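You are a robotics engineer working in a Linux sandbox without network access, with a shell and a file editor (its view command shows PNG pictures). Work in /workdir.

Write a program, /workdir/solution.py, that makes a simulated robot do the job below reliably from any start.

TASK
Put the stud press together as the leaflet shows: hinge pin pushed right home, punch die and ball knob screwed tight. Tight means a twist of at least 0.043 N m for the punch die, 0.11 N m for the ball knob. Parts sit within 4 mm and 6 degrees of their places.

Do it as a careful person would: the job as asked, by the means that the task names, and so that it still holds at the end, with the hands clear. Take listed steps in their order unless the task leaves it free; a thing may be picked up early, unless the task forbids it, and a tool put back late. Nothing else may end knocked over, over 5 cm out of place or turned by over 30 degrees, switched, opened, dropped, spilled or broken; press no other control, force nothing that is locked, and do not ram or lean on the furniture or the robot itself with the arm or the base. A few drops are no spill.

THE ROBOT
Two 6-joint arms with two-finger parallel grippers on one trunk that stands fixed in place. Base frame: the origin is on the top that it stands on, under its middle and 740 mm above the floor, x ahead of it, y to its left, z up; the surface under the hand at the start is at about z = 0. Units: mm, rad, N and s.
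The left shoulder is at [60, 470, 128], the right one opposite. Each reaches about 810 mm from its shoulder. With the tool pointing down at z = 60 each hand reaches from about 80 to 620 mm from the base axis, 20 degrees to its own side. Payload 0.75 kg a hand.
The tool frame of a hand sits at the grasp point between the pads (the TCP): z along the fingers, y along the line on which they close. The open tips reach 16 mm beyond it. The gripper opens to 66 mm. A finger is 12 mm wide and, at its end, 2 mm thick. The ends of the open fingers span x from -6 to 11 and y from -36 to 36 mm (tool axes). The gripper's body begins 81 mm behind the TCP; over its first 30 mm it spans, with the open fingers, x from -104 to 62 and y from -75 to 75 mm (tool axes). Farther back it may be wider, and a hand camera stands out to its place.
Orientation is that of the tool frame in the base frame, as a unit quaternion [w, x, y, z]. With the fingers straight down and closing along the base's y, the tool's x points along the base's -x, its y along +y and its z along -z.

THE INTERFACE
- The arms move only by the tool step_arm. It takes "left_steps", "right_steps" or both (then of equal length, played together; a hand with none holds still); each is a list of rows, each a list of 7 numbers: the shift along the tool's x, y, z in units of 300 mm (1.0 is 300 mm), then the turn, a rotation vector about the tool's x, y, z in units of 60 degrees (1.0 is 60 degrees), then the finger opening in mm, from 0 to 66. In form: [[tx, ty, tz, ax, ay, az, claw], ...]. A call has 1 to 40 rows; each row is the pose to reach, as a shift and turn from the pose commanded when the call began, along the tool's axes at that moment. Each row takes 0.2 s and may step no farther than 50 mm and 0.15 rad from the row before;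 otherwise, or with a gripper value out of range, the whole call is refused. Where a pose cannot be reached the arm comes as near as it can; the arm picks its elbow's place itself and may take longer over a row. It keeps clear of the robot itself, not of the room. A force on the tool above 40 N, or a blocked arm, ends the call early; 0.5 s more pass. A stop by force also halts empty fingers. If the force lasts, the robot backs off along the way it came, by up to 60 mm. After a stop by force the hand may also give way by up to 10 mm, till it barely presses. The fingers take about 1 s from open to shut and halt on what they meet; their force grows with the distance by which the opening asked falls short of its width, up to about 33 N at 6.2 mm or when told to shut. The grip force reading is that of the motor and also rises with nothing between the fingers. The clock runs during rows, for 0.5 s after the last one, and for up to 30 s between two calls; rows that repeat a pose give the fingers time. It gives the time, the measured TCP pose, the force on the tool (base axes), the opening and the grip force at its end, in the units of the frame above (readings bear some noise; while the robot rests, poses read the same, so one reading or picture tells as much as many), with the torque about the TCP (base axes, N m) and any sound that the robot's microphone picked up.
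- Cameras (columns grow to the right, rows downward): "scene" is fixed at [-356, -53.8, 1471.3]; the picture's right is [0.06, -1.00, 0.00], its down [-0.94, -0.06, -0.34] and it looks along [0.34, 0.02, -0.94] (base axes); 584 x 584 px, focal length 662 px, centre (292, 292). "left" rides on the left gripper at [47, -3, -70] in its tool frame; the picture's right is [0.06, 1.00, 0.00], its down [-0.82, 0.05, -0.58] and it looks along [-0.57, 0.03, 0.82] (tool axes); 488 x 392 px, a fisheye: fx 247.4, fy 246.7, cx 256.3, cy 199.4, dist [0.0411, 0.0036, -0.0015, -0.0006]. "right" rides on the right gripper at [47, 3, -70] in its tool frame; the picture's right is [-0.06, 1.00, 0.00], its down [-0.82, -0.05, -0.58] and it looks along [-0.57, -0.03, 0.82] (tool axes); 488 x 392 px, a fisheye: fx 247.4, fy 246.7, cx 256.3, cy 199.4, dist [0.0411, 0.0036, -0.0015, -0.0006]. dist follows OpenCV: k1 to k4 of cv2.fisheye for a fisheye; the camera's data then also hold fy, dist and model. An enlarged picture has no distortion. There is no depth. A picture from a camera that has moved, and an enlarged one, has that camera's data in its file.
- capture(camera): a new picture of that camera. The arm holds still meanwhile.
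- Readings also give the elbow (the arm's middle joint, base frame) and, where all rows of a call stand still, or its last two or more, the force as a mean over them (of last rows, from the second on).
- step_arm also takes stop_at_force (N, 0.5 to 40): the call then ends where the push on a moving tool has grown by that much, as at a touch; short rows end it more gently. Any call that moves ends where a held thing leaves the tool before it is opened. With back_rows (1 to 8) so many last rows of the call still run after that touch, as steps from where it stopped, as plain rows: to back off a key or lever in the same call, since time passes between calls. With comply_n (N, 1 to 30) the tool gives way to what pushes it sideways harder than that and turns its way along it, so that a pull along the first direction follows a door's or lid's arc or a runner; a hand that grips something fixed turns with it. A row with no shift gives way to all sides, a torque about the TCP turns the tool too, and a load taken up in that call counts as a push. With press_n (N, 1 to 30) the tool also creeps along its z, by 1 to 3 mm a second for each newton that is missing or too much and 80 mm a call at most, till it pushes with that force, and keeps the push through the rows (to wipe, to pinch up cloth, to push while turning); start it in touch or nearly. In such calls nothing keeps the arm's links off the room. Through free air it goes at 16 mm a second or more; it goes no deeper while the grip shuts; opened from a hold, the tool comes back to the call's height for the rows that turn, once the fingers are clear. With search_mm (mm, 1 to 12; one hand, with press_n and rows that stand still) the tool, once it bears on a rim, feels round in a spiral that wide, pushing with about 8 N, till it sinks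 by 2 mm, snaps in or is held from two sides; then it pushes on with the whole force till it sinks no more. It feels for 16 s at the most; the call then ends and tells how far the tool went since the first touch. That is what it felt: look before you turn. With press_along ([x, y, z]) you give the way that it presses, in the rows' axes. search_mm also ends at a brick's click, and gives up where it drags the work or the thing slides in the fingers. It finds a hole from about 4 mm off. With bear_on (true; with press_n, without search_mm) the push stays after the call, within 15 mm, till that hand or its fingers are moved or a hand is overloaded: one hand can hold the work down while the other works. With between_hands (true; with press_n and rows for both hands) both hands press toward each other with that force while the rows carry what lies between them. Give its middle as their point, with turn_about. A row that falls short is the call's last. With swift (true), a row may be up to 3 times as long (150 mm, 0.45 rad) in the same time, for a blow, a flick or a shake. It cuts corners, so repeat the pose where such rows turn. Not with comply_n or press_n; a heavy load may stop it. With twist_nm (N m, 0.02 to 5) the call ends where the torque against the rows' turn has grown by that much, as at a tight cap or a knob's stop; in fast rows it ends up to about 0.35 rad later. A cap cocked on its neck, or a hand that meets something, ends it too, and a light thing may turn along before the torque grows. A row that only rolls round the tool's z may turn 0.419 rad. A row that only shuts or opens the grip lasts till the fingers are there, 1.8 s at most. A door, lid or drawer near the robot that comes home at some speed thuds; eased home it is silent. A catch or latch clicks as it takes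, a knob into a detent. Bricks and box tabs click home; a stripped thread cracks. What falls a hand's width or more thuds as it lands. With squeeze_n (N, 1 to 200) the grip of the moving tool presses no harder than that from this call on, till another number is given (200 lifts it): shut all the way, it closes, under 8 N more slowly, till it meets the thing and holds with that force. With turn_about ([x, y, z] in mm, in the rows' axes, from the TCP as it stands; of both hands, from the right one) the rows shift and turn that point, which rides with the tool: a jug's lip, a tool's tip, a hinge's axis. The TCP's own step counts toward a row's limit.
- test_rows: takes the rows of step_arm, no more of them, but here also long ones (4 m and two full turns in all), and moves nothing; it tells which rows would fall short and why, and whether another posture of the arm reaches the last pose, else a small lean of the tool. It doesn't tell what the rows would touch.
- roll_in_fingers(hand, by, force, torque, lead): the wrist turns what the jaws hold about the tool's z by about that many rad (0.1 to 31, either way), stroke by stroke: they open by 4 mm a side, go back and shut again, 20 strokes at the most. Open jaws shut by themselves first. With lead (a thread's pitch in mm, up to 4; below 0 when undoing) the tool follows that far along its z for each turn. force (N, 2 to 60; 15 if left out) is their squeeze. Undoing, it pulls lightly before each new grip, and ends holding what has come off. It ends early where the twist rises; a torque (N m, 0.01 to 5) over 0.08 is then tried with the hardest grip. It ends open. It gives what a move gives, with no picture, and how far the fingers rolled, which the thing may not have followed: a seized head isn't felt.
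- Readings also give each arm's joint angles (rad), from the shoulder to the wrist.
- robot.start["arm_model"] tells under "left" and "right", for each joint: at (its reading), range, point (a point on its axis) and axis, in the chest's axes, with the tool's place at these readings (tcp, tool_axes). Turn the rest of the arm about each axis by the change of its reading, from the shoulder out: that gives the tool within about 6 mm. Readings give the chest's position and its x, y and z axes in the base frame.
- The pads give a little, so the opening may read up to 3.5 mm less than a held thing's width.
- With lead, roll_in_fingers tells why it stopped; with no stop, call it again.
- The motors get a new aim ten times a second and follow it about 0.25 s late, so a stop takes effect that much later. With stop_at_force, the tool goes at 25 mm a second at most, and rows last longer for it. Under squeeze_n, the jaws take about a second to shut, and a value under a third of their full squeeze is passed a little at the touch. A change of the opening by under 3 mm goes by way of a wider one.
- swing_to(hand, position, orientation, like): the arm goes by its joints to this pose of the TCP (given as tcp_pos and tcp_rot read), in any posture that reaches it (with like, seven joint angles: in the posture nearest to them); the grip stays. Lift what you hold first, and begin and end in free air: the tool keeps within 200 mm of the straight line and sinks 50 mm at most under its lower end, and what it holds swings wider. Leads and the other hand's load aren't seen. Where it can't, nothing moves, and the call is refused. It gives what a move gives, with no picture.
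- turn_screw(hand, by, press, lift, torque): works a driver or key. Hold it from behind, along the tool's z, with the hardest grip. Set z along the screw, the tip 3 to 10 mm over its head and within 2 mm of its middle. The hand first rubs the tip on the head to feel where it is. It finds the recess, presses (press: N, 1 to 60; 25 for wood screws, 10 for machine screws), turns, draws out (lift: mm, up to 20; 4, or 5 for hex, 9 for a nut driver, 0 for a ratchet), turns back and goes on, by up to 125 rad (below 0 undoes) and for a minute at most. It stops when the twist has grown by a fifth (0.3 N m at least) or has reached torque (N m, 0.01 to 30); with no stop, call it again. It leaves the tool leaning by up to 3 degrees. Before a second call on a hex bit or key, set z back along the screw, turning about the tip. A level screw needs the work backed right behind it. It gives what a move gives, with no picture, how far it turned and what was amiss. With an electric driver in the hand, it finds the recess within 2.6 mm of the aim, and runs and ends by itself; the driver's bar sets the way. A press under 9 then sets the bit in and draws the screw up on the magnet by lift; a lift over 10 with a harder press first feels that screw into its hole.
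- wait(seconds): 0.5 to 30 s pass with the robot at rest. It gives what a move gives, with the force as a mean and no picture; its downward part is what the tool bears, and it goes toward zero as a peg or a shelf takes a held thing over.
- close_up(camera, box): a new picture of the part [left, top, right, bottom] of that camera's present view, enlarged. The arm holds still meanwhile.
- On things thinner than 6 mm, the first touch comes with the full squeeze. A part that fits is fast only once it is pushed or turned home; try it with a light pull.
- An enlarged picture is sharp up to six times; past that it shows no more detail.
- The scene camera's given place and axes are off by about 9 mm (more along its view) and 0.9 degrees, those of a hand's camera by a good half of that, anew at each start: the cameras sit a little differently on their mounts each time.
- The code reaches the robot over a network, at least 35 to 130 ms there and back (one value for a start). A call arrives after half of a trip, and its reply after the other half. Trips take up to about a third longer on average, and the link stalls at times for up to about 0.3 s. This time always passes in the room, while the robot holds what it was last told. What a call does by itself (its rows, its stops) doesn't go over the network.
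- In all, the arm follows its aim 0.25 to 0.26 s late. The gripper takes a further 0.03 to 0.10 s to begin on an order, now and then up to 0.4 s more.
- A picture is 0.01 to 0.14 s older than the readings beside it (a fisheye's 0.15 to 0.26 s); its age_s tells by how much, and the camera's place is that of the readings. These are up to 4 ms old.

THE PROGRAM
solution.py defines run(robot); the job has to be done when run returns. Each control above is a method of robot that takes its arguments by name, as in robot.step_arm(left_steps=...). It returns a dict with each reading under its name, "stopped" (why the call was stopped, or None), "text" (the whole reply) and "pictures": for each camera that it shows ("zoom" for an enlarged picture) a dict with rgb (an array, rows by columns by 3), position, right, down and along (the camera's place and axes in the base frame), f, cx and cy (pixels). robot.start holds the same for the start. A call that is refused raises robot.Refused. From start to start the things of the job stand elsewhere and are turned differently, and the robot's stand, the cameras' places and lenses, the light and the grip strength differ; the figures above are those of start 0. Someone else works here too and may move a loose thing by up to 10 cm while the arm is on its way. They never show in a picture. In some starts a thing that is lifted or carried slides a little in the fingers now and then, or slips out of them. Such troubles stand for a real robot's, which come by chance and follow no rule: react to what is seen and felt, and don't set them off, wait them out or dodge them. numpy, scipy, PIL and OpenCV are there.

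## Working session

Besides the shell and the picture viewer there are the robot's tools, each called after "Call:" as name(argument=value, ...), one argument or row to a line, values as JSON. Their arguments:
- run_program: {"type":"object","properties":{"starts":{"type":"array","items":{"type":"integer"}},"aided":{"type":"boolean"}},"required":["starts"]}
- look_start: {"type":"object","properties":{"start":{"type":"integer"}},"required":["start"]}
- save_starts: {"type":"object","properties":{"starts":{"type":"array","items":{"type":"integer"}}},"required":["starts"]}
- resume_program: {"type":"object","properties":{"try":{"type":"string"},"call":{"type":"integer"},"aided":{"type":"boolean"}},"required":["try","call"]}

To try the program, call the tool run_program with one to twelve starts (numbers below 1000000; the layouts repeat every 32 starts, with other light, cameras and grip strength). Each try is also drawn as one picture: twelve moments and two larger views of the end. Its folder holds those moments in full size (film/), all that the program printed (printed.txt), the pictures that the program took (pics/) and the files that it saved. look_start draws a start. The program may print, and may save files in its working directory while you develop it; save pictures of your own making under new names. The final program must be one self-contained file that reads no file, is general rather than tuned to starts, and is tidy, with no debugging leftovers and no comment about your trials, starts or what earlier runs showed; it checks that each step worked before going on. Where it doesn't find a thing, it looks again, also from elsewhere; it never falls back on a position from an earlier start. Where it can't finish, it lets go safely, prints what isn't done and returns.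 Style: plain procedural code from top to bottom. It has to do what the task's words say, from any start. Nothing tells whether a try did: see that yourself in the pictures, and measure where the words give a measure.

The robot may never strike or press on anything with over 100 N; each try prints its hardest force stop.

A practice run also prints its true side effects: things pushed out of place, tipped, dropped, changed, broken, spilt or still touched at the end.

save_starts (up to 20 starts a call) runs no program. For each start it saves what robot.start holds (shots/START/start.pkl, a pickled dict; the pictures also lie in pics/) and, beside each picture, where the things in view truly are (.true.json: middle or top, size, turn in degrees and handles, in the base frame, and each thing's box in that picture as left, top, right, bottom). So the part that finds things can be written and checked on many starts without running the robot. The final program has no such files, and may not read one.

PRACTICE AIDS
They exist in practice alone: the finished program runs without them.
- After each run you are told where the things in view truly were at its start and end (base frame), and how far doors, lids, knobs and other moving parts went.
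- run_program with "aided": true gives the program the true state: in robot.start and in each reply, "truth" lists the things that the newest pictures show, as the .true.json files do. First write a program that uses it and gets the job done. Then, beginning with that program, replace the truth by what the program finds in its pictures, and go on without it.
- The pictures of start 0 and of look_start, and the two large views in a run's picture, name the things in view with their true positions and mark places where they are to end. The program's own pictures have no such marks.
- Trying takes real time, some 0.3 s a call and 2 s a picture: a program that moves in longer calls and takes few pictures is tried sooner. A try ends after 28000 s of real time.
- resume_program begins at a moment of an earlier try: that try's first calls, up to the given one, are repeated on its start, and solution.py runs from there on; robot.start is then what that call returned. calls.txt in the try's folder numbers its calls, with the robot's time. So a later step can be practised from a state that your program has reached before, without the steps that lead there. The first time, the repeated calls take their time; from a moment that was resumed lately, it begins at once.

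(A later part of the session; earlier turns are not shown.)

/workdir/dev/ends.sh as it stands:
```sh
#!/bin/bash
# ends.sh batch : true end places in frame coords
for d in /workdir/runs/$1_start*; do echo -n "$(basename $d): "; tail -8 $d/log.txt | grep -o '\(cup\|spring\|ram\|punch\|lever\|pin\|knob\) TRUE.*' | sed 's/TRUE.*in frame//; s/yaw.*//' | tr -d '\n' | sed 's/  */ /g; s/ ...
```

Call:
run_program(
  starts=[96,98,99,101,102,104,105,107,108,109,110,111],
  aided=true,
)

```text
start 96: the program ran to its end; ended at 1910 s after 837 calls; force stops 0; side effects: none; picture: runs/052_start96/film.png
truly, at the start (base frame, mm): stud press frame middle [172.0, 24.0, 105.0], turned -98.0 degrees; cup die middle [100.0, 295.0, 46.0], turned -90.0 degrees; return spring middle [100.0, 225.0, 61.0], turned -90.0 degrees; ram middle [-11.0, 99.0, 48.0], turned 8.0 degrees; press lever middle [138.0, -178.0, 23.0], turned -77.0 degrees; hinge pin middle [160.0, 144.0, 7.0], turned 156.0 degrees; punch die middle [44.0, 302.0, 21.0], turned -42.0 degrees; ball knob middle [-62.0, -168.0, 15.0], turned 93.0 degrees; die tray middle [115.0, 260.0, 29.0], turned -90.0 degrees; stud press leaflet middle [403.0, 102.0, 133.0], turned -90.0 degrees
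truly, at the end (base frame, mm): stud press frame middle [186.0, 25.0, 105.0], turned 40.0 degrees; cup die middle [208.0, -1.0, 35.0], turned -80.0 degrees; return spring middle [208.0, -2.0, 165.0], turned 138.0 degrees; ram middle [208.0, -2.0, 140.0], turned 2.0 degrees; press lever middle [236.0, -34.0, 229.0], turned 41.0 degrees; hinge pin middle [178.0, 42.0, 199.0], turned 131.0 degrees; punch die middle [208.0, -2.0, 85.0], turned 115.0 degrees; ball knob middle [305.0, -114.0, 265.0], turned 49.0 degrees; die tray middle [115.0, 260.0, 29.0], turned -90.0 degrees; stud press leaflet middle [403.0, 102.0, 133.0], turned -90.0 degrees; lever tray middle [127.0, -170.0, 9.0], turned -95.0 degrees
Setback: the spring slipped out of the left hand
Setback: the punch slipped out of the left hand
Setback: the lever slipped out of the right hand
Setback: the pin slipped out of the left hand
Setback: the knob slipped out of the right hand
The stud press is put together.

start 98: the program ran to its end; ended at 1761 s after 789 calls; force stops 1, the hardest at 40 N; side effects: none; picture: runs/052_start98/film.png
truly, at the start (base frame, mm): stud press frame middle [240.0, 11.0, 105.0], turned 162.0 degrees; cup die middle [150.0, 245.0, 46.0], turned -90.0 degrees; return spring middle [150.0, 175.0, 61.0], turned -90.0 degrees; ram middle [27.0, 89.0, 48.0], turned 13.0 degrees; press lever middle [176.0, -212.0, 23.0], turned -72.0 degrees; hinge pin middle [300.0, 152.0, 7.0], turned 8.0 degrees; punch die middle [92.0, 27.0, 15.0], turned 168.0 degrees; ball knob middle [-6.0, -203.0, 16.0], turned -150.0 degrees; stud press leaflet middle [438.0, 10.0, 133.0], turned -88.0 degrees; die tray middle [165.0, 210.0, 29.0], turned -90.0 degrees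; lever tray middle [165.0, -205.0, 9.0], turned -90.0 degrees
truly, at the end (base frame, mm): stud press frame middle [220.0, 3.0, 105.0], turned 40.0 degrees; cup die middle [242.0, -24.0, 35.0], turned -60.0 degrees; return spring middle [241.0, -25.0, 165.0], turned 73.0 degrees; ram middle [242.0, -24.0, 140.0], turned 13.0 degrees; press lever middle [270.0, -56.0, 229.0], turned 41.0 degrees; hinge pin middle [212.0, 20.0, 199.0], turned 130.0 degrees; punch die middle [242.0, -24.0, 85.0], turned -163.0 degrees; ball knob middle [340.0, -136.0, 265.0], turned -128.0 degrees; die tray middle [166.0, 214.0, 29.0], turned -91.0 degrees; lever tray middle [165.0, -205.0, 9.0], turned -90.0 degrees; stud press leaflet middle [440.0, 10.0, 133.0], turned -88.0 degrees
Setback: the spring slipped out of the left hand
Setback: the spring is not where it was
Setback: the fingers missed the spring
Setback: the punch slipped out of the right hand
The stud press is put together.

start 99: the program ran to its end; ended at 3411 s after 885 calls; force stops 0; side effects: none; picture: runs/052_start99/film.png
truly, at the start (base frame, mm): stud press frame middle [227.0, -16.0, 105.0], turned -93.0 degrees; cup die middle [144.0, 261.0, 46.0], turned -93.0 degrees; return spring middle [141.0, 191.0, 61.0], turned -93.0 degrees; ram middle [89.0, 139.0, 48.0], turned -67.0 degrees; press lever middle [190.0, -204.0, 23.0], turned -67.0 degrees; hinge pin middle [255.0, 87.0, 7.0], turned 120.0 degrees; punch die middle [98.0, 192.0, 21.0], turned 105.0 degrees; ball knob middle [-17.0, -257.0, 16.0], turned 74.0 degrees; stud press leaflet middle [451.0, -32.0, 133.0], turned -89.0 degrees; die tray middle [157.0, 225.0, 29.0], turned -93.0 degrees; lever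 tray middle [179.0, -198.0, 9.0], turned -85.0 degrees
truly, at the end (base frame, mm): stud press frame middle [201.0, 15.0, 105.0], turned 39.0 degrees; cup die middle [173.0, 212.0, 61.0], turned -84.0 degrees; return spring middle [141.0, 191.0, 61.0], turned -93.0 degrees; ram middle [89.0, 139.0, 48.0], turned -67.0 degrees; press lever middle [190.0, -204.0, 23.0], turned -67.0 degrees; hinge pin middle [398.0, 305.0, 7.0], turned -132.0 degrees; punch die middle [98.0, 192.0, 21.0], turned 105.0 degrees; ball knob middle [-17.0, -257.0, 16.0], turned 74.0 degrees; die tray middle [157.0, 225.0, 29.0], turned -93.0 degrees; lever tray middle [179.0, -198.0, 9.0], turned -85.0 degrees; stud press leaflet middle [451.0, -32.0, 133.0], turned -89.0 degrees
Setback: the cup slipped out of the left hand
Setback: not found: cup
Setback: not found: cup
Setback: not found: cup
Setback: not found: cup
Setback: not found: cup
Setback: not found: cup
Setback: not found: cup
Setback: not found: cup
Setback: not found: cup
ABORT out of time

start 101: the program ran to its end; ended at 3406 s after 871 calls; force stops 0; side effects: none; picture: runs/052_start101/film.png
truly, at the start (base frame, mm): stud press frame middle [204.0, 35.0, 105.0], turned -103.0 degrees; cup die middle [141.0, 316.0, 46.0], turned -87.0 degrees; return spring middle [145.0, 246.0, 61.0], turned -87.0 degrees; ram middle [248.0, 331.0, 54.0], turned 147.0 degrees; press lever middle [195.0, -181.0, 23.0], turned -76.0 degrees; hinge pin middle [243.0, 206.0, 14.0], turned 171.0 degrees; punch die middle [100.0, 306.0, 21.0], turned -19.0 degrees; ball knob middle [11.0, -128.0, 16.0], turned 28.0 degrees; die tray middle [158.0, 282.0, 29.0], turned -87.0 degrees
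truly, at the end (base frame, mm): stud press frame middle [193.0, 30.0, 105.0], turned 39.0 degrees; cup die middle [159.0, 290.0, 61.0], turned -86.0 degrees; return spring middle [144.0, 247.0, 61.0], turned -87.0 degrees; ram middle [247.0, 332.0, 54.0], turned 147.0 degrees; press lever middle [195.0, -181.0, 23.0], turned -76.0 degrees; hinge pin middle [242.0, 206.0, 14.0], turned 171.0 degrees; punch die middle [99.0, 306.0, 21.0], turned -19.0 degrees; ball knob middle [11.0, -128.0, 16.0], turned 28.0 degrees; die tray middle [157.0, 283.0, 29.0], turned -87.0 degrees; stud press leaflet middle [462.0, 78.0, 133.0], turned -88.0 degrees; lever tray middle [184.0, -174.0, 9.0], turned -93.0 degrees
Setback: the cup slipped out of the left hand
Setback: not found: cup
Setback: not found: cup
Setback: not found: cup
Setback: not found: cup
Setback: not found: cup
Setback: not found: cup
Setback: not found: cup
Setback: not found: cup
Setback: not found: cup
Setback: not found: cup
ABORT out of time

start 102: the program ran to its end; ended at 1776 s after 778 calls; force stops 1, the hardest at 46 N; side effects: none; picture: runs/052_start102/film.png
truly, at the start (base frame, mm): stud press frame middle [209.0, -1.0, 105.0], turned 92.0 degrees; cup die middle [149.0, 267.0, 46.0], turned -94.0 degrees; return spring middle [144.0, 197.0, 61.0], turned -94.0 degrees; ram middle [142.0, 141.0, 48.0], turned 79.0 degrees; press lever middle [194.0, -239.0, 23.0], turned -78.0 degrees; hinge pin middle [188.0, 162.0, 13.0], turned -86.0 degrees; punch die middle [75.0, 109.0, 15.0], turned -179.0 degrees; ball knob middle [-13.0, -94.0, 16.0], turned 119.0 degrees; stud press leaflet middle [461.0, -12.0, 133.0], turned -89.0 degrees; lever tray middle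 [184.0, -231.0, 9.0], turned -95.0 degrees; die tray middle [161.0, 231.0, 29.0], turned -94.0 degrees
truly, at the end (base frame, mm): stud press frame middle [198.0, -11.0, 105.0], turned 41.0 degrees; cup die middle [221.0, -38.0, 35.0], turned 107.0 degrees; return spring middle [221.0, -38.0, 165.0], turned 143.0 degrees; ram middle [220.0, -38.0, 140.0], turned -165.0 degrees; press lever middle [249.0, -69.0, 229.0], turned 42.0 degrees; hinge pin middle [190.0, 5.0, 199.0], turned 132.0 degrees; punch die middle [220.0, -38.0, 85.0], turned -67.0 degrees; ball knob middle [320.0, -149.0, 265.0], turned 37.0 degrees; die tray middle [155.0, 236.0, 29.0], turned -93.0 degrees; lever tray middle [184.0, -231.0, 9.0], turned -95.0 degrees; stud press leaflet middle [462.0, -12.0, 133.0], turned -89.0 degrees
Setback: the cup slipped out of the left hand
Setback: the punch slipped out of the left hand
Setback: the pin slipped out of the left hand
The stud press is put together.

start 104: the program ran to its end; ended at 1939 s after 667 calls; force stops 0; side effects: none; picture: runs/052_start104/film.png
truly, at the start (base frame, mm): stud press frame middle [215.0, 7.0, 105.0], turned -96.0 degrees; cup die middle [148.0, 245.0, 46.0], turned -89.0 degrees; return spring middle [149.0, 175.0, 61.0], turned -89.0 degrees; ram middle [128.0, 120.0, 48.0], turned -81.0 degrees; press lever middle [162.0, -271.0, 23.0], turned -59.0 degrees; hinge pin middle [186.0, 143.0, 13.0], turned 86.0 degrees; punch die middle [180.0, 405.0, 15.0], turned -123.0 degrees; ball knob middle [13.0, -102.0, 16.0], turned -113.0 degrees; die tray middle [164.0, 210.0, 29.0], turned -89.0 degrees; stud press leaflet middle [447.0, -21.0, 133.0], turned -90.0 degrees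; lever tray middle [150.0, -267.0, 9.0], turned -77.0 degrees
truly, at the end (base frame, mm): stud press frame middle [170.0, 2.0, 105.0], turned 41.0 degrees; cup die middle [193.0, -25.0, 35.0], turned -71.0 degrees; return spring middle [194.0, -24.0, 165.0], turned -147.0 degrees; ram middle [26.0, -12.0, 11.0], turned 106.0 degrees; press lever middle [162.0, -271.0, 23.0], turned -59.0 degrees; hinge pin middle [185.0, 144.0, 13.0], turned 86.0 degrees; punch die middle [180.0, 405.0, 15.0], turned -123.0 degrees; ball knob middle [13.0, -102.0, 16.0], turned -113.0 degrees; lever tray middle [150.0, -267.0, 9.0], turned -77.0 degrees; die tray middle [164.0, 211.0, 29.0], turned -89.0 degrees; stud press leaflet middle [447.0, -21.0, 133.0], turned -90.0 degrees
Setback: the ram slipped out of the left hand
Setback: the spring slipped out of the left hand
Setback: not found: ram
Setback: the ram is not where it was
Setback: the fingers missed the ram
Setback: the right arm was stopped on its way: stopped in row 13 (right hand): the arm was blocked (arm near the robot's body); the commanded pose is now the measured one
Setback: the fingers missed the ram
Setback: the right arm was stopped on its way: stopped in row 14 (right hand): the arm was blocked (arm near the robot's body); the commanded pose is now the measured one
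Setback: the fingers missed the ram
Setback: the fingers missed the ram
Setback: the right arm was stopped on its way: stopped in row 15 (right hand): the arm was blocked (arm near the robot's body); the commanded pose is now the measured one
Setback: the fingers missed the ram
Setback: the right arm was stopped on its way: stopped in row 13 (right hand): the arm was blocked (arm near the robot's body); the commanded pose is now the measured one
Setback: the fingers missed the ram
Setback: the fingers missed the ram
Setback: the fingers missed the ram
Not done: ram, punch, lever, pin, knob

start 105: the program ran to its end; ended at 1838 s after 843 calls; force stops 0; side effects: none; picture: runs/052_start105/film.png
truly, at the start (base frame, mm): stud press frame middle [149.0, 8.0, 105.0], turned 153.0 degrees; cup die middle [84.0, 269.0, 46.0], turned -85.0 degrees; return spring middle [90.0, 199.0, 61.0], turned -85.0 degrees; ram middle [27.0, 168.0, 54.0], turned -159.0 degrees; press lever middle [98.0, -259.0, 23.0], turned -82.0 degrees; hinge pin middle [262.0, 198.0, 7.0], turned -40.0 degrees; punch die middle [-1.0, 266.0, 21.0], turned 160.0 degrees; ball knob middle [-1.0, -179.0, 22.0], turned -100.0 degrees; stud press leaflet middle [414.0, 41.0, 133.0], turned -89.0 degrees; die tray middle [102.0, 235.0, 29.0], turned -85.0 degrees; lever tray middle [88.0, -250.0, 9.0], turned -100.0 degrees
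truly, at the end (base frame, mm): stud press frame middle [183.0, 5.0, 105.0], turned 46.0 degrees; cup die middle [209.0, -20.0, 35.0], turned -73.0 degrees; return spring middle [209.0, -19.0, 165.0], turned 1.0 degrees; ram middle [208.0, -19.0, 140.0], turned -164.0 degrees; press lever middle [238.0, -49.0, 229.0], turned 46.0 degrees; hinge pin middle [174.0, 21.0, 199.0], turned 135.0 degrees; punch die middle [208.0, -19.0, 85.0], turned 150.0 degrees; ball knob middle [318.0, -125.0, 267.0], turned 62.0 degrees; die tray middle [102.0, 237.0, 29.0], turned -85.0 degrees; lever tray middle [88.0, -252.0, 9.0], turned -100.0 degrees; stud press leaflet middle [418.0, 31.0, 133.0], turned -91.0 degrees
Setback: the ram slipped out of the left hand
Setback: the punch slipped out of the left hand
Setback: the lever slipped out of the right hand
Setback: the pin slipped out of the left hand
Setback: the fingers missed the pin
Setback: the lever slipped out of the right hand
Setback: the knob does not sit right
The stud press is put together.

start 107: the program ran to its end; ended at 3404 s after 810 calls; force stops 0; side effects: none; picture: runs/052_start107/film.png
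truly, at the start (base frame, mm): stud press frame middle [241.0, 51.0, 105.0], turned -91.0 degrees; cup die middle [133.0, 306.0, 46.0], turned -93.0 degrees; return spring middle [130.0, 236.0, 61.0], turned -93.0 degrees; ram middle [317.0, 182.0, 48.0], turned -154.0 degrees; press lever middle [193.0, -161.0, 23.0], turned -67.0 degrees; hinge pin middle [258.0, 236.0, 14.0], turned -68.0 degrees; punch die middle [99.0, 293.0, 21.0], turned -150.0 degrees; ball knob middle [-13.0, -106.0, 16.0], turned 143.0 degrees; die tray middle [147.0, 270.0, 29.0], turned -93.0 degrees; stud press leaflet middle [460.0, 75.0, 133.0], turned -91.0 degrees
truly, at the end (base frame, mm): stud press frame middle [174.0, 6.0, 105.0], turned 39.0 degrees; return spring middle [128.0, 236.0, 61.0], turned -92.0 degrees; ram middle [317.0, 182.0, 48.0], turned -154.0 degrees; press lever middle [205.0, -182.0, 23.0], turned -66.0 degrees; hinge pin middle [256.0, 237.0, 14.0], turned -68.0 degrees; punch die middle [96.0, 294.0, 21.0], turned -150.0 degrees; ball knob middle [-13.0, -106.0, 16.0], turned 143.0 degrees; die tray middle [144.0, 271.0, 29.0], turned -92.0 degrees; lever tray middle [199.0, -187.0, 9.0], turned -84.0 degrees; stud press leaflet middle [460.0, 75.0, 133.0], turned -91.0 degrees
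Setback: the cup slipped out of the left hand
Setback: not found: cup
Setback: not found: cup
Setback: not found: cup
Setback: not found: cup
Setback: not found: cup
Setback: not found: cup
Setback: not found: cup
Setback: not found: cup
Setback: not found: cup
Setback: not found: cup
Setback: not found: cup
ABORT out of time

start 108: the program ran to its end; ended at 3401 s after 1139 calls; force stops 0; side effects: none; picture: runs/052_start108/film.png
truly, at the start (base frame, mm): stud press frame middle [230.0, 49.0, 105.0], turned 88.0 degrees; cup die middle [159.0, 269.0, 46.0], turned -92.0 degrees; return spring middle [156.0, 199.0, 61.0], turned -92.0 degrees; ram middle [2.0, 270.0, 48.0], turned -70.0 degrees; press lever middle [191.0, -204.0, 23.0], turned -67.0 degrees; hinge pin middle [202.0, 157.0, 16.0], turned -75.0 degrees; punch die middle [7.0, 183.0, 15.0], turned 9.0 degrees; ball knob middle [-15.0, -192.0, 16.0], turned 115.0 degrees; stud press leaflet middle [460.0, 14.0, 133.0], turned -89.0 degrees; die tray middle [172.0, 233.0, 29.0], turned -92.0 degrees; lever tray middle [179.0, -198.0, 9.0], turned -85.0 degrees
truly, at the end (base frame, mm): stud press frame middle [191.0, 26.0, 105.0], turned 40.0 degrees; cup die middle [214.0, -1.0, 35.0], turned 75.0 degrees; return spring middle [214.0, -1.0, 165.0], turned -110.0 degrees; ram middle [214.0, -1.0, 140.0], turned 63.0 degrees; press lever middle [238.0, -35.0, 229.0], turned 38.0 degrees; hinge pin middle [184.0, 43.0, 199.0], turned -50.0 degrees; punch die middle [214.0, -1.0, 85.0], turned 150.0 degrees; ball knob middle [321.0, -375.0, 15.0], turned -67.0 degrees; lever tray middle [179.0, -198.0, 9.0], turned -85.0 degrees; die tray middle [171.0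, 238.0, 29.0], turned -92.0 degrees; stud press leaflet middle [468.0, 8.0, 133.0], turned -90.0 degrees
Setback: not found: pin
Setback: not found: pin
Setback: not found: pin
Setback: not found: pin
Setback: not found: pin
Setback: the spring slipped out of the left hand
Setback: the punch slipped out of the left hand
Setback: the fingers missed the pin
Setback: the fingers missed the lever
Setback: the pin slipped out of the left hand
Setback: the knob slipped out of the right hand
ABORT out of time

start 109: the program ran to its end; ended at 2274 s after 937 calls; force stops 0; side effects: none; picture: runs/052_start109/film.png
truly, at the start (base frame, mm): stud press frame middle [213.0, 10.0, 105.0], turned 173.0 degrees; cup die middle [150.0, 245.0, 46.0], turned -90.0 degrees; return spring middle [150.0, 175.0, 61.0], turned -90.0 degrees; ram middle [193.0, 386.0, 48.0], turned -1.0 degrees; press lever middle [181.0, -218.0, 23.0], turned -72.0 degrees; hinge pin middle [252.0, 152.0, 14.0], turned 158.0 degrees; punch die middle [74.0, 243.0, 21.0], turned 81.0 degrees; ball knob middle [-15.0, -174.0, 16.0], turned 77.0 degrees; stud press leaflet middle [454.0, 75.0, 133.0], turned -98.0 degrees; die tray middle [165.0, 210.0, 29.0], turned -90.0 degrees; lever tray middle [170.0, -211.0, 9.0], turned -89.0 degrees
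truly, at the end (base frame, mm): stud press frame middle [206.0, -7.0, 105.0], turned 40.0 degrees; cup die middle [229.0, -33.0, 35.0], turned -63.0 degrees; return spring middle [229.0, -33.0, 165.0], turned 71.0 degrees; ram middle [229.0, -33.0, 140.0], turned 154.0 degrees; press lever middle [256.0, -66.0, 229.0], turned 40.0 degrees; hinge pin middle [199.0, 10.0, 199.0], turned 130.0 degrees; punch die middle [229.0, -33.0, 85.0], turned 170.0 degrees; ball knob middle [325.0, -147.0, 265.0], turned 145.0 degrees; die tray middle [166.0, 212.0, 29.0], turned -90.0 degrees; lever tray middle [170.0, -212.0, 9.0], turned -89.0 degrees; stud press leaflet middle [460.0, 77.0, 133.0], turned -97.0 degrees
Setback: the spring slipped out of the left hand
Setback: not found: spring
Setback: the spring is not where it was
Setback: the punch slipped out of the left hand
Setback: the fingers missed the punch
Setback: the fingers missed the pin
Setback: the pin slipped out of the left hand
Setback: the lever slipped out of the right hand
Setback: the lever slipped out of the right hand
The stud press is put together.

start 110: the program ran to its end; ended at 2904 s after 1181 calls; force stops 0; side effects: none; picture: runs/052_start110/film.png
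truly, at the start (base frame, mm): stud press frame middle [189.0, 40.0, 105.0], turned 96.0 degrees; cup die middle [150.0, 245.0, 46.0], turned -90.0 degrees; return spring middle [150.0, 175.0, 61.0], turned -90.0 degrees; ram middle [165.0, 378.0, 48.0], turned 92.0 degrees; press lever middle [199.0, -276.0, 23.0], turned -74.0 degrees; hinge pin middle [159.0, 118.0, 11.0], turned 123.0 degrees; punch die middle [13.0, 180.0, 15.0], turned -64.0 degrees; ball knob middle [86.0, -83.0, 16.0], turned 160.0 degrees; stud press leaflet middle [458.0, 27.0, 133.0], turned -90.0 degrees; die tray middle [165.0, 210.0, 29.0], turned -90.0 degrees; lever tray middle [188.0, -269.0, 9.0], turned -91.0 degrees
truly, at the end (base frame, mm): stud press frame middle [187.0, 7.0, 105.0], turned 40.0 degrees; cup die middle [210.0, -20.0, 35.0], turned 36.0 degrees; return spring middle [210.0, -21.0, 165.0], turned -54.0 degrees; ram middle [209.0, -19.0, 140.0], turned -42.0 degrees; press lever middle [236.0, -52.0, 229.0], turned 40.0 degrees; hinge pin middle [180.0, 24.0, 199.0], turned -50.0 degrees; punch die middle [209.0, -19.0, 85.0], turned -12.0 degrees; ball knob middle [305.0, -134.0, 265.0], turned -137.0 degrees; lever tray middle [188.0, -269.0, 9.0], turned -91.0 degrees; die tray middle [165.0, 213.0, 29.0], turned -90.0 degrees; stud press leaflet middle [458.0, 27.0, 133.0], turned -90.0 degrees
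Setback: the cup slipped out of the left hand
Setback: not found: cup
Setback: the cup slipped out of the left hand
Setback: the spring slipped out of the left hand
Setback: the ram slipped out of the left hand
Setback: the ram slipped out of the left hand
Setback: the punch slipped out of the left hand
Setback: the pin slipped out of the left hand
Setback: the pin does not go through the lever
The stud press is put together.

start 111: the program ran to its end; ended at 2234 s after 793 calls; force stops 0; side effects: none; picture: runs/052_start111/film.png
truly, at the start (base frame, mm): stud press frame middle [218.0, 15.0, 105.0], turned -15.0 degrees; cup die middle [150.0, 245.0, 46.0], turned -90.0 degrees; return spring middle [150.0, 175.0, 61.0], turned -90.0 degrees; ram middle [216.0, 298.0, 48.0], turned -73.0 degrees; press lever middle [165.0, -240.0, 23.0], turned -70.0 degrees; hinge pin middle [284.0, 225.0, 13.0], turned 97.0 degrees; punch die middle [105.0, 178.0, 21.0], turned 31.0 degrees; ball knob middle [90.0, -19.0, 16.0], turned -90.0 degrees; stud press leaflet middle [447.0, -96.0, 133.0], turned -94.0 degrees; die tray middle [165.0, 210.0, 29.0], turned -90.0 degrees; lever tray middle [153.0, -234.0, 9.0], turned -88.0 degrees
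truly, at the end (base frame, mm): stud press frame middle [197.0, 4.0, 105.0], turned 39.0 degrees; cup die middle [219.0, -24.0, 35.0], turned 91.0 degrees; return spring middle [219.0, -24.0, 165.0], turned 90.0 degrees; ram middle [219.0, -24.0, 140.0], turned -72.0 degrees; press lever middle [220.0, -243.0, 16.0], turned 129.0 degrees; hinge pin middle [292.0, 201.0, 11.0], turned -51.0 degrees; punch die middle [219.0, -24.0, 85.0], turned 91.0 degrees; ball knob middle [90.0, -19.0, 16.0], turned -90.0 degrees; die tray middle [164.0, 195.0, 29.0], turned -91.0 degrees; lever tray middle [153.0, -234.0, 9.0], turned -88.0 degrees; stud press leaflet middle [447.0, -96.0, 133.0], turned -94.0 degrees
Setback: the spring slipped out of the left hand
Setback: the fingers missed the spring
Setback: the ram slipped out of the left hand
Setback: the punch slipped out of the left hand
Setback: the lever slipped out of the right hand
Setback: the lever slipped out of the right hand
Setback: not found: lever
Setback: there is no way to take the lever
Setback: there is no way to take the lever
Setback: there is no way to take the lever
Setback: there is no way to take the lever
Setback: there is no way to take the lever
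Setback: there is no way to take the lever
Setback: there is no way to take the lever
Setback: there is no way to take the lever
Setback: there is no way to take the lever
Not done: lever, pin, knob
```

```bash
cd /workdir && cp -r src src_052 && wc -l src/*.py && python3 dev/stat.py 052 && dev/ends.sh 052
```

```text
   111 src/a_math.py
   106 src/b_arm.py
   171 src/c_shape.py
   198 src/d_image.py
   175 src/e_things.py
   290 src/f_motion.py
   246 src/g_sight.py
   347 src/h_search.py
   257 src/i_hold.py
   137 src/j_frame.py
   238 src/k_fetch.py
   505 src/l_steps.py
  2781 total
96 S S [seen 185] Rpi T T D T [fram 192] cu2 [cup 83] !! S [spri 119] ra1 ra2 [ram 96] Rpu !! S Rpu [punc 323] !! S sl4 !! S sl1 pi1 w w [leve 394] P [pin 49] Rkn !! S Rkn h5.0 kn3 [knob 407] P
98 S S [seen 165] D D T T [fram 139] cu1 [cup 58] !! S !! !! [spri 210] ra2 ra1 [ram 82] Rpu !! S [punc 311] sl1 pi6 w w [leve 351] P [pin 45] h0.5 kn5 [knob 304] P
99 S S [seen 158] Rpi D D D D T T T [fram 310] !! [fram 70] S !! [fram 297] S !! [fram 306] S !! [fram 301] S !! [fram 329] S !! [fram 314] S !! [fram 288] S !! [fram 307] S !! [fram 296] S !! [fram 320] S
101 S S [seen 168] D T T T [fram 149] !! [fram 66] S !! [fram 278] S !! [fram 304] S !! [fram 289] S !! [fram 293] S !! [fram 303] S !! [fram 290] S !! [fram 286] S !! [fram 296] S !! [fram 273] S !! [fram 250] S
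102 S S [seen 198] T [fram 50] !! [fram 45] S cu1 [cup 75] [spri 53] ra2 ra1 [ram 91] Rpu !! S Rpu ROOM Rpu [punc 399] Rpi !! S Rpi sl1 pi1 w w w [leve 414] P [pin 48] Rkn h0.3 kn4 [knob 336] P
104 S S [seen 165] Rpi ROOM Rra !! D T T [fram 171] cu1 [cup 58] !! S [spri 111] S !! S !! S Rra ROOM Rra !! !! Rra !! !! Rra !! Rra !! !! Rra !! !! Rra !! Rra !! Rra !!
105 S S [seen 162] D T [fram 98] cu1 [cup 54] [spri 58] !! S ra4 ra1 [ram 154] Rpu !! S Rpu [punc 372] !! S sl2 !! S Rpi ROOM Rpi !! Rpi ROOM Rpi !! S sl1 pi1 w w w [leve 598] P [pin 38] h0.2 kn3 !! [knob 248] P
107 S S [seen 199] D T T [fram 120] !! [fram 59] S !! [fram 279] S !! [fram 276] S !! [fram 290] S !! [fram 275] S !! [fram 265] S !! [fram 267] S !! [fram 281] S !! [fram 262] S !! [fram 268] S !! [fram 282] S !! [fram 280] S
108 S !! S !! S !! S !! S !! S S D T [fram 1990] cu1 [cup 62] !! S [spri 122] ra1 ra1 [ram 92] Rpu !! S [punc 297] Rpi !! S !! S sl1 !! S sl1 pi2 w w [leve 694] P [pin 39] !! S Rkn
109 S S [seen 158] D T T [fram 114] cu1 [cup 60] !! S !! S Rsp !! [spri 580] ra1 ra5 [ram 106] Rpu !! S Rpu !! Rpu [punc 484] Rpi !! Rpi !! S !! S !! S sl1 pi1 w w [leve 429] P [pin 35] h0.6 kn2 [knob 244] P
110 S S [seen 238] D T [fram 86] !! [fram 51] S !! [fram 285] S Rcu !! [fram 203] S Rcu cu2 [cup 110] !! S [spri 200] S !! S !! S ra7 ra1 [ram 309] Rpu !! S [punc 463] Rpi !! S Rpi sl1 pi4 w w o w o w o w o w o w o w o w o w o !! sl2 pi2 w w [leve 549] P [pin 33] h0.1 kn2 [knob 289] P
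111 S S [seen 160] D T [fram 78] cu1 [cup 60] !! S Rsp !! S [spri 219] !! S ra1 ra1 [ram 127] S Rpu !! S Rpu [punc 568] S !! S !! S !! S Rle ROOM Rle !! Rle ROOM Rle !! Rle ROOM Rle !! Rle ROOM Rle !! Rle ROOM Rle !! Rle ROOM Rle !! Rle ROOM Rle !! Rle ROOM Rle !! Rle ROOM Rle !!
052_start101: cup [-258.5,137.2,61.0] spring [-234.5,98.5,61.0] ram [-235.7,232.0,54.0] punch [-308.6,100.6,21.0] lever [130.2,-131.2,23.0] pin [-140.9,148.8,14.0] knob [-26.7,-240.9,16.0] 
052_start102: cup [0.5,-0.4,35.0] spring [0.5,-0.4,165.0] ram [-0.2,-1.1,140.0] punch [-0.2,-1.1,85.0] lever [42.2,0.4,229.0] pin [-52.3,4.5,199.0] knob [149.2,1.5,265.0] 
052_start104: cup [0.5,-0.4,35.0] spring [0.4,1.1,165.0] ram [-118.9,-117.9,11.0] punch [-332.6,271.9,15.0] lever [165.8,-185.1,23.0] pin [-132.3,104.5,13.0] knob [-59.5,-186.7,16.0] 
052_start105: cup [1.1,0.1,35.0] spring [0.4,0.8,165.0] ram [-0.3,0.1,140.0] punch [-0.3,0.1,85.0] lever [42.1,-0.6,229.0] pin [-52.6,5.3,199.0] knob [152.4,0.3,267.0] 
052_start107: cup [-578.3,244.4,11.0] spring [-242.7,109.0,61.0] ram [-81.8,221.9,48.0] punch [-307.9,120.6,21.0] lever [130.6,-94.2,23.0] pin [-162.9,209.1,14.0] knob [-65.6,-215.8,16.0] 
052_start108: cup [0.5,0.3,35.0] spring [0.5,0.3,165.0] ram [0.5,0.3,140.0] punch [0.5,0.3,85.0] lever [41.9,-3.2,229.0] pin [-52.5,5.6,199.0] knob [355.7,-158.2,15.0] 
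052_start109: cup [-0.3,0.9,35.0] spring [-0.3,0.9,165.0] ram [-0.3,0.9,140.0] punch [-0.3,0.9,85.0] lever [42.3,0.4,229.0] pin [-52.5,5.6,199.0] knob [148.7,1.2,265.0] 
052_start110: cup [0.5,0.3,35.0] spring [1.2,-0.4,165.0] ram [-0.9,0.1,140.0] punch [-0.9,0.1,85.0] lever [41.7,-0.4,229.0] pin [-52.5,5.6,199.0] knob [148.9,-0.2,265.0] 
052_start111: cup [0.6,-0.5,35.0] spring [0.6,-0.5,165.0] ram [0.6,-0.5,140.0] punch [0.6,-0.5,85.0] lever [171.4,-137.6,16.0] pin [-128.3,197.8,11.0] knob [-84.5,-97.6,16.0] 
052_start96: cup [-0.9,0.1,35.0] spring [-0.2,-0.5,165.0] ram [-0.2,-0.5,140.0] punch [-0.2,-0.5,85.0] lever [42.3,0.4,229.0] pin [-53.2,4.8,199.0] knob [148.0,1.8,265.0] 
052_start98: cup [-0.2,-0.5,35.0] spring [-0.1,-1.9,165.0] ram [-0.2,-0.5,140.0] punch [-0.2,-0.5,85.0] lever [42.3,0.4,229.0] pin [-53.2,4.8,199.0] knob [148.6,2.6,265.0] 
052_start99: cup [-205.7,102.2,61.0] spring [-209.5,64.1,61.0] ram [-201.8,-9.0,48.0] punch [-237.4,31.3,21.0] lever [128.3,-146.4,23.0] pin [-136.4,335.6,7.0] knob [39.2,-340.6,16.0] 
```

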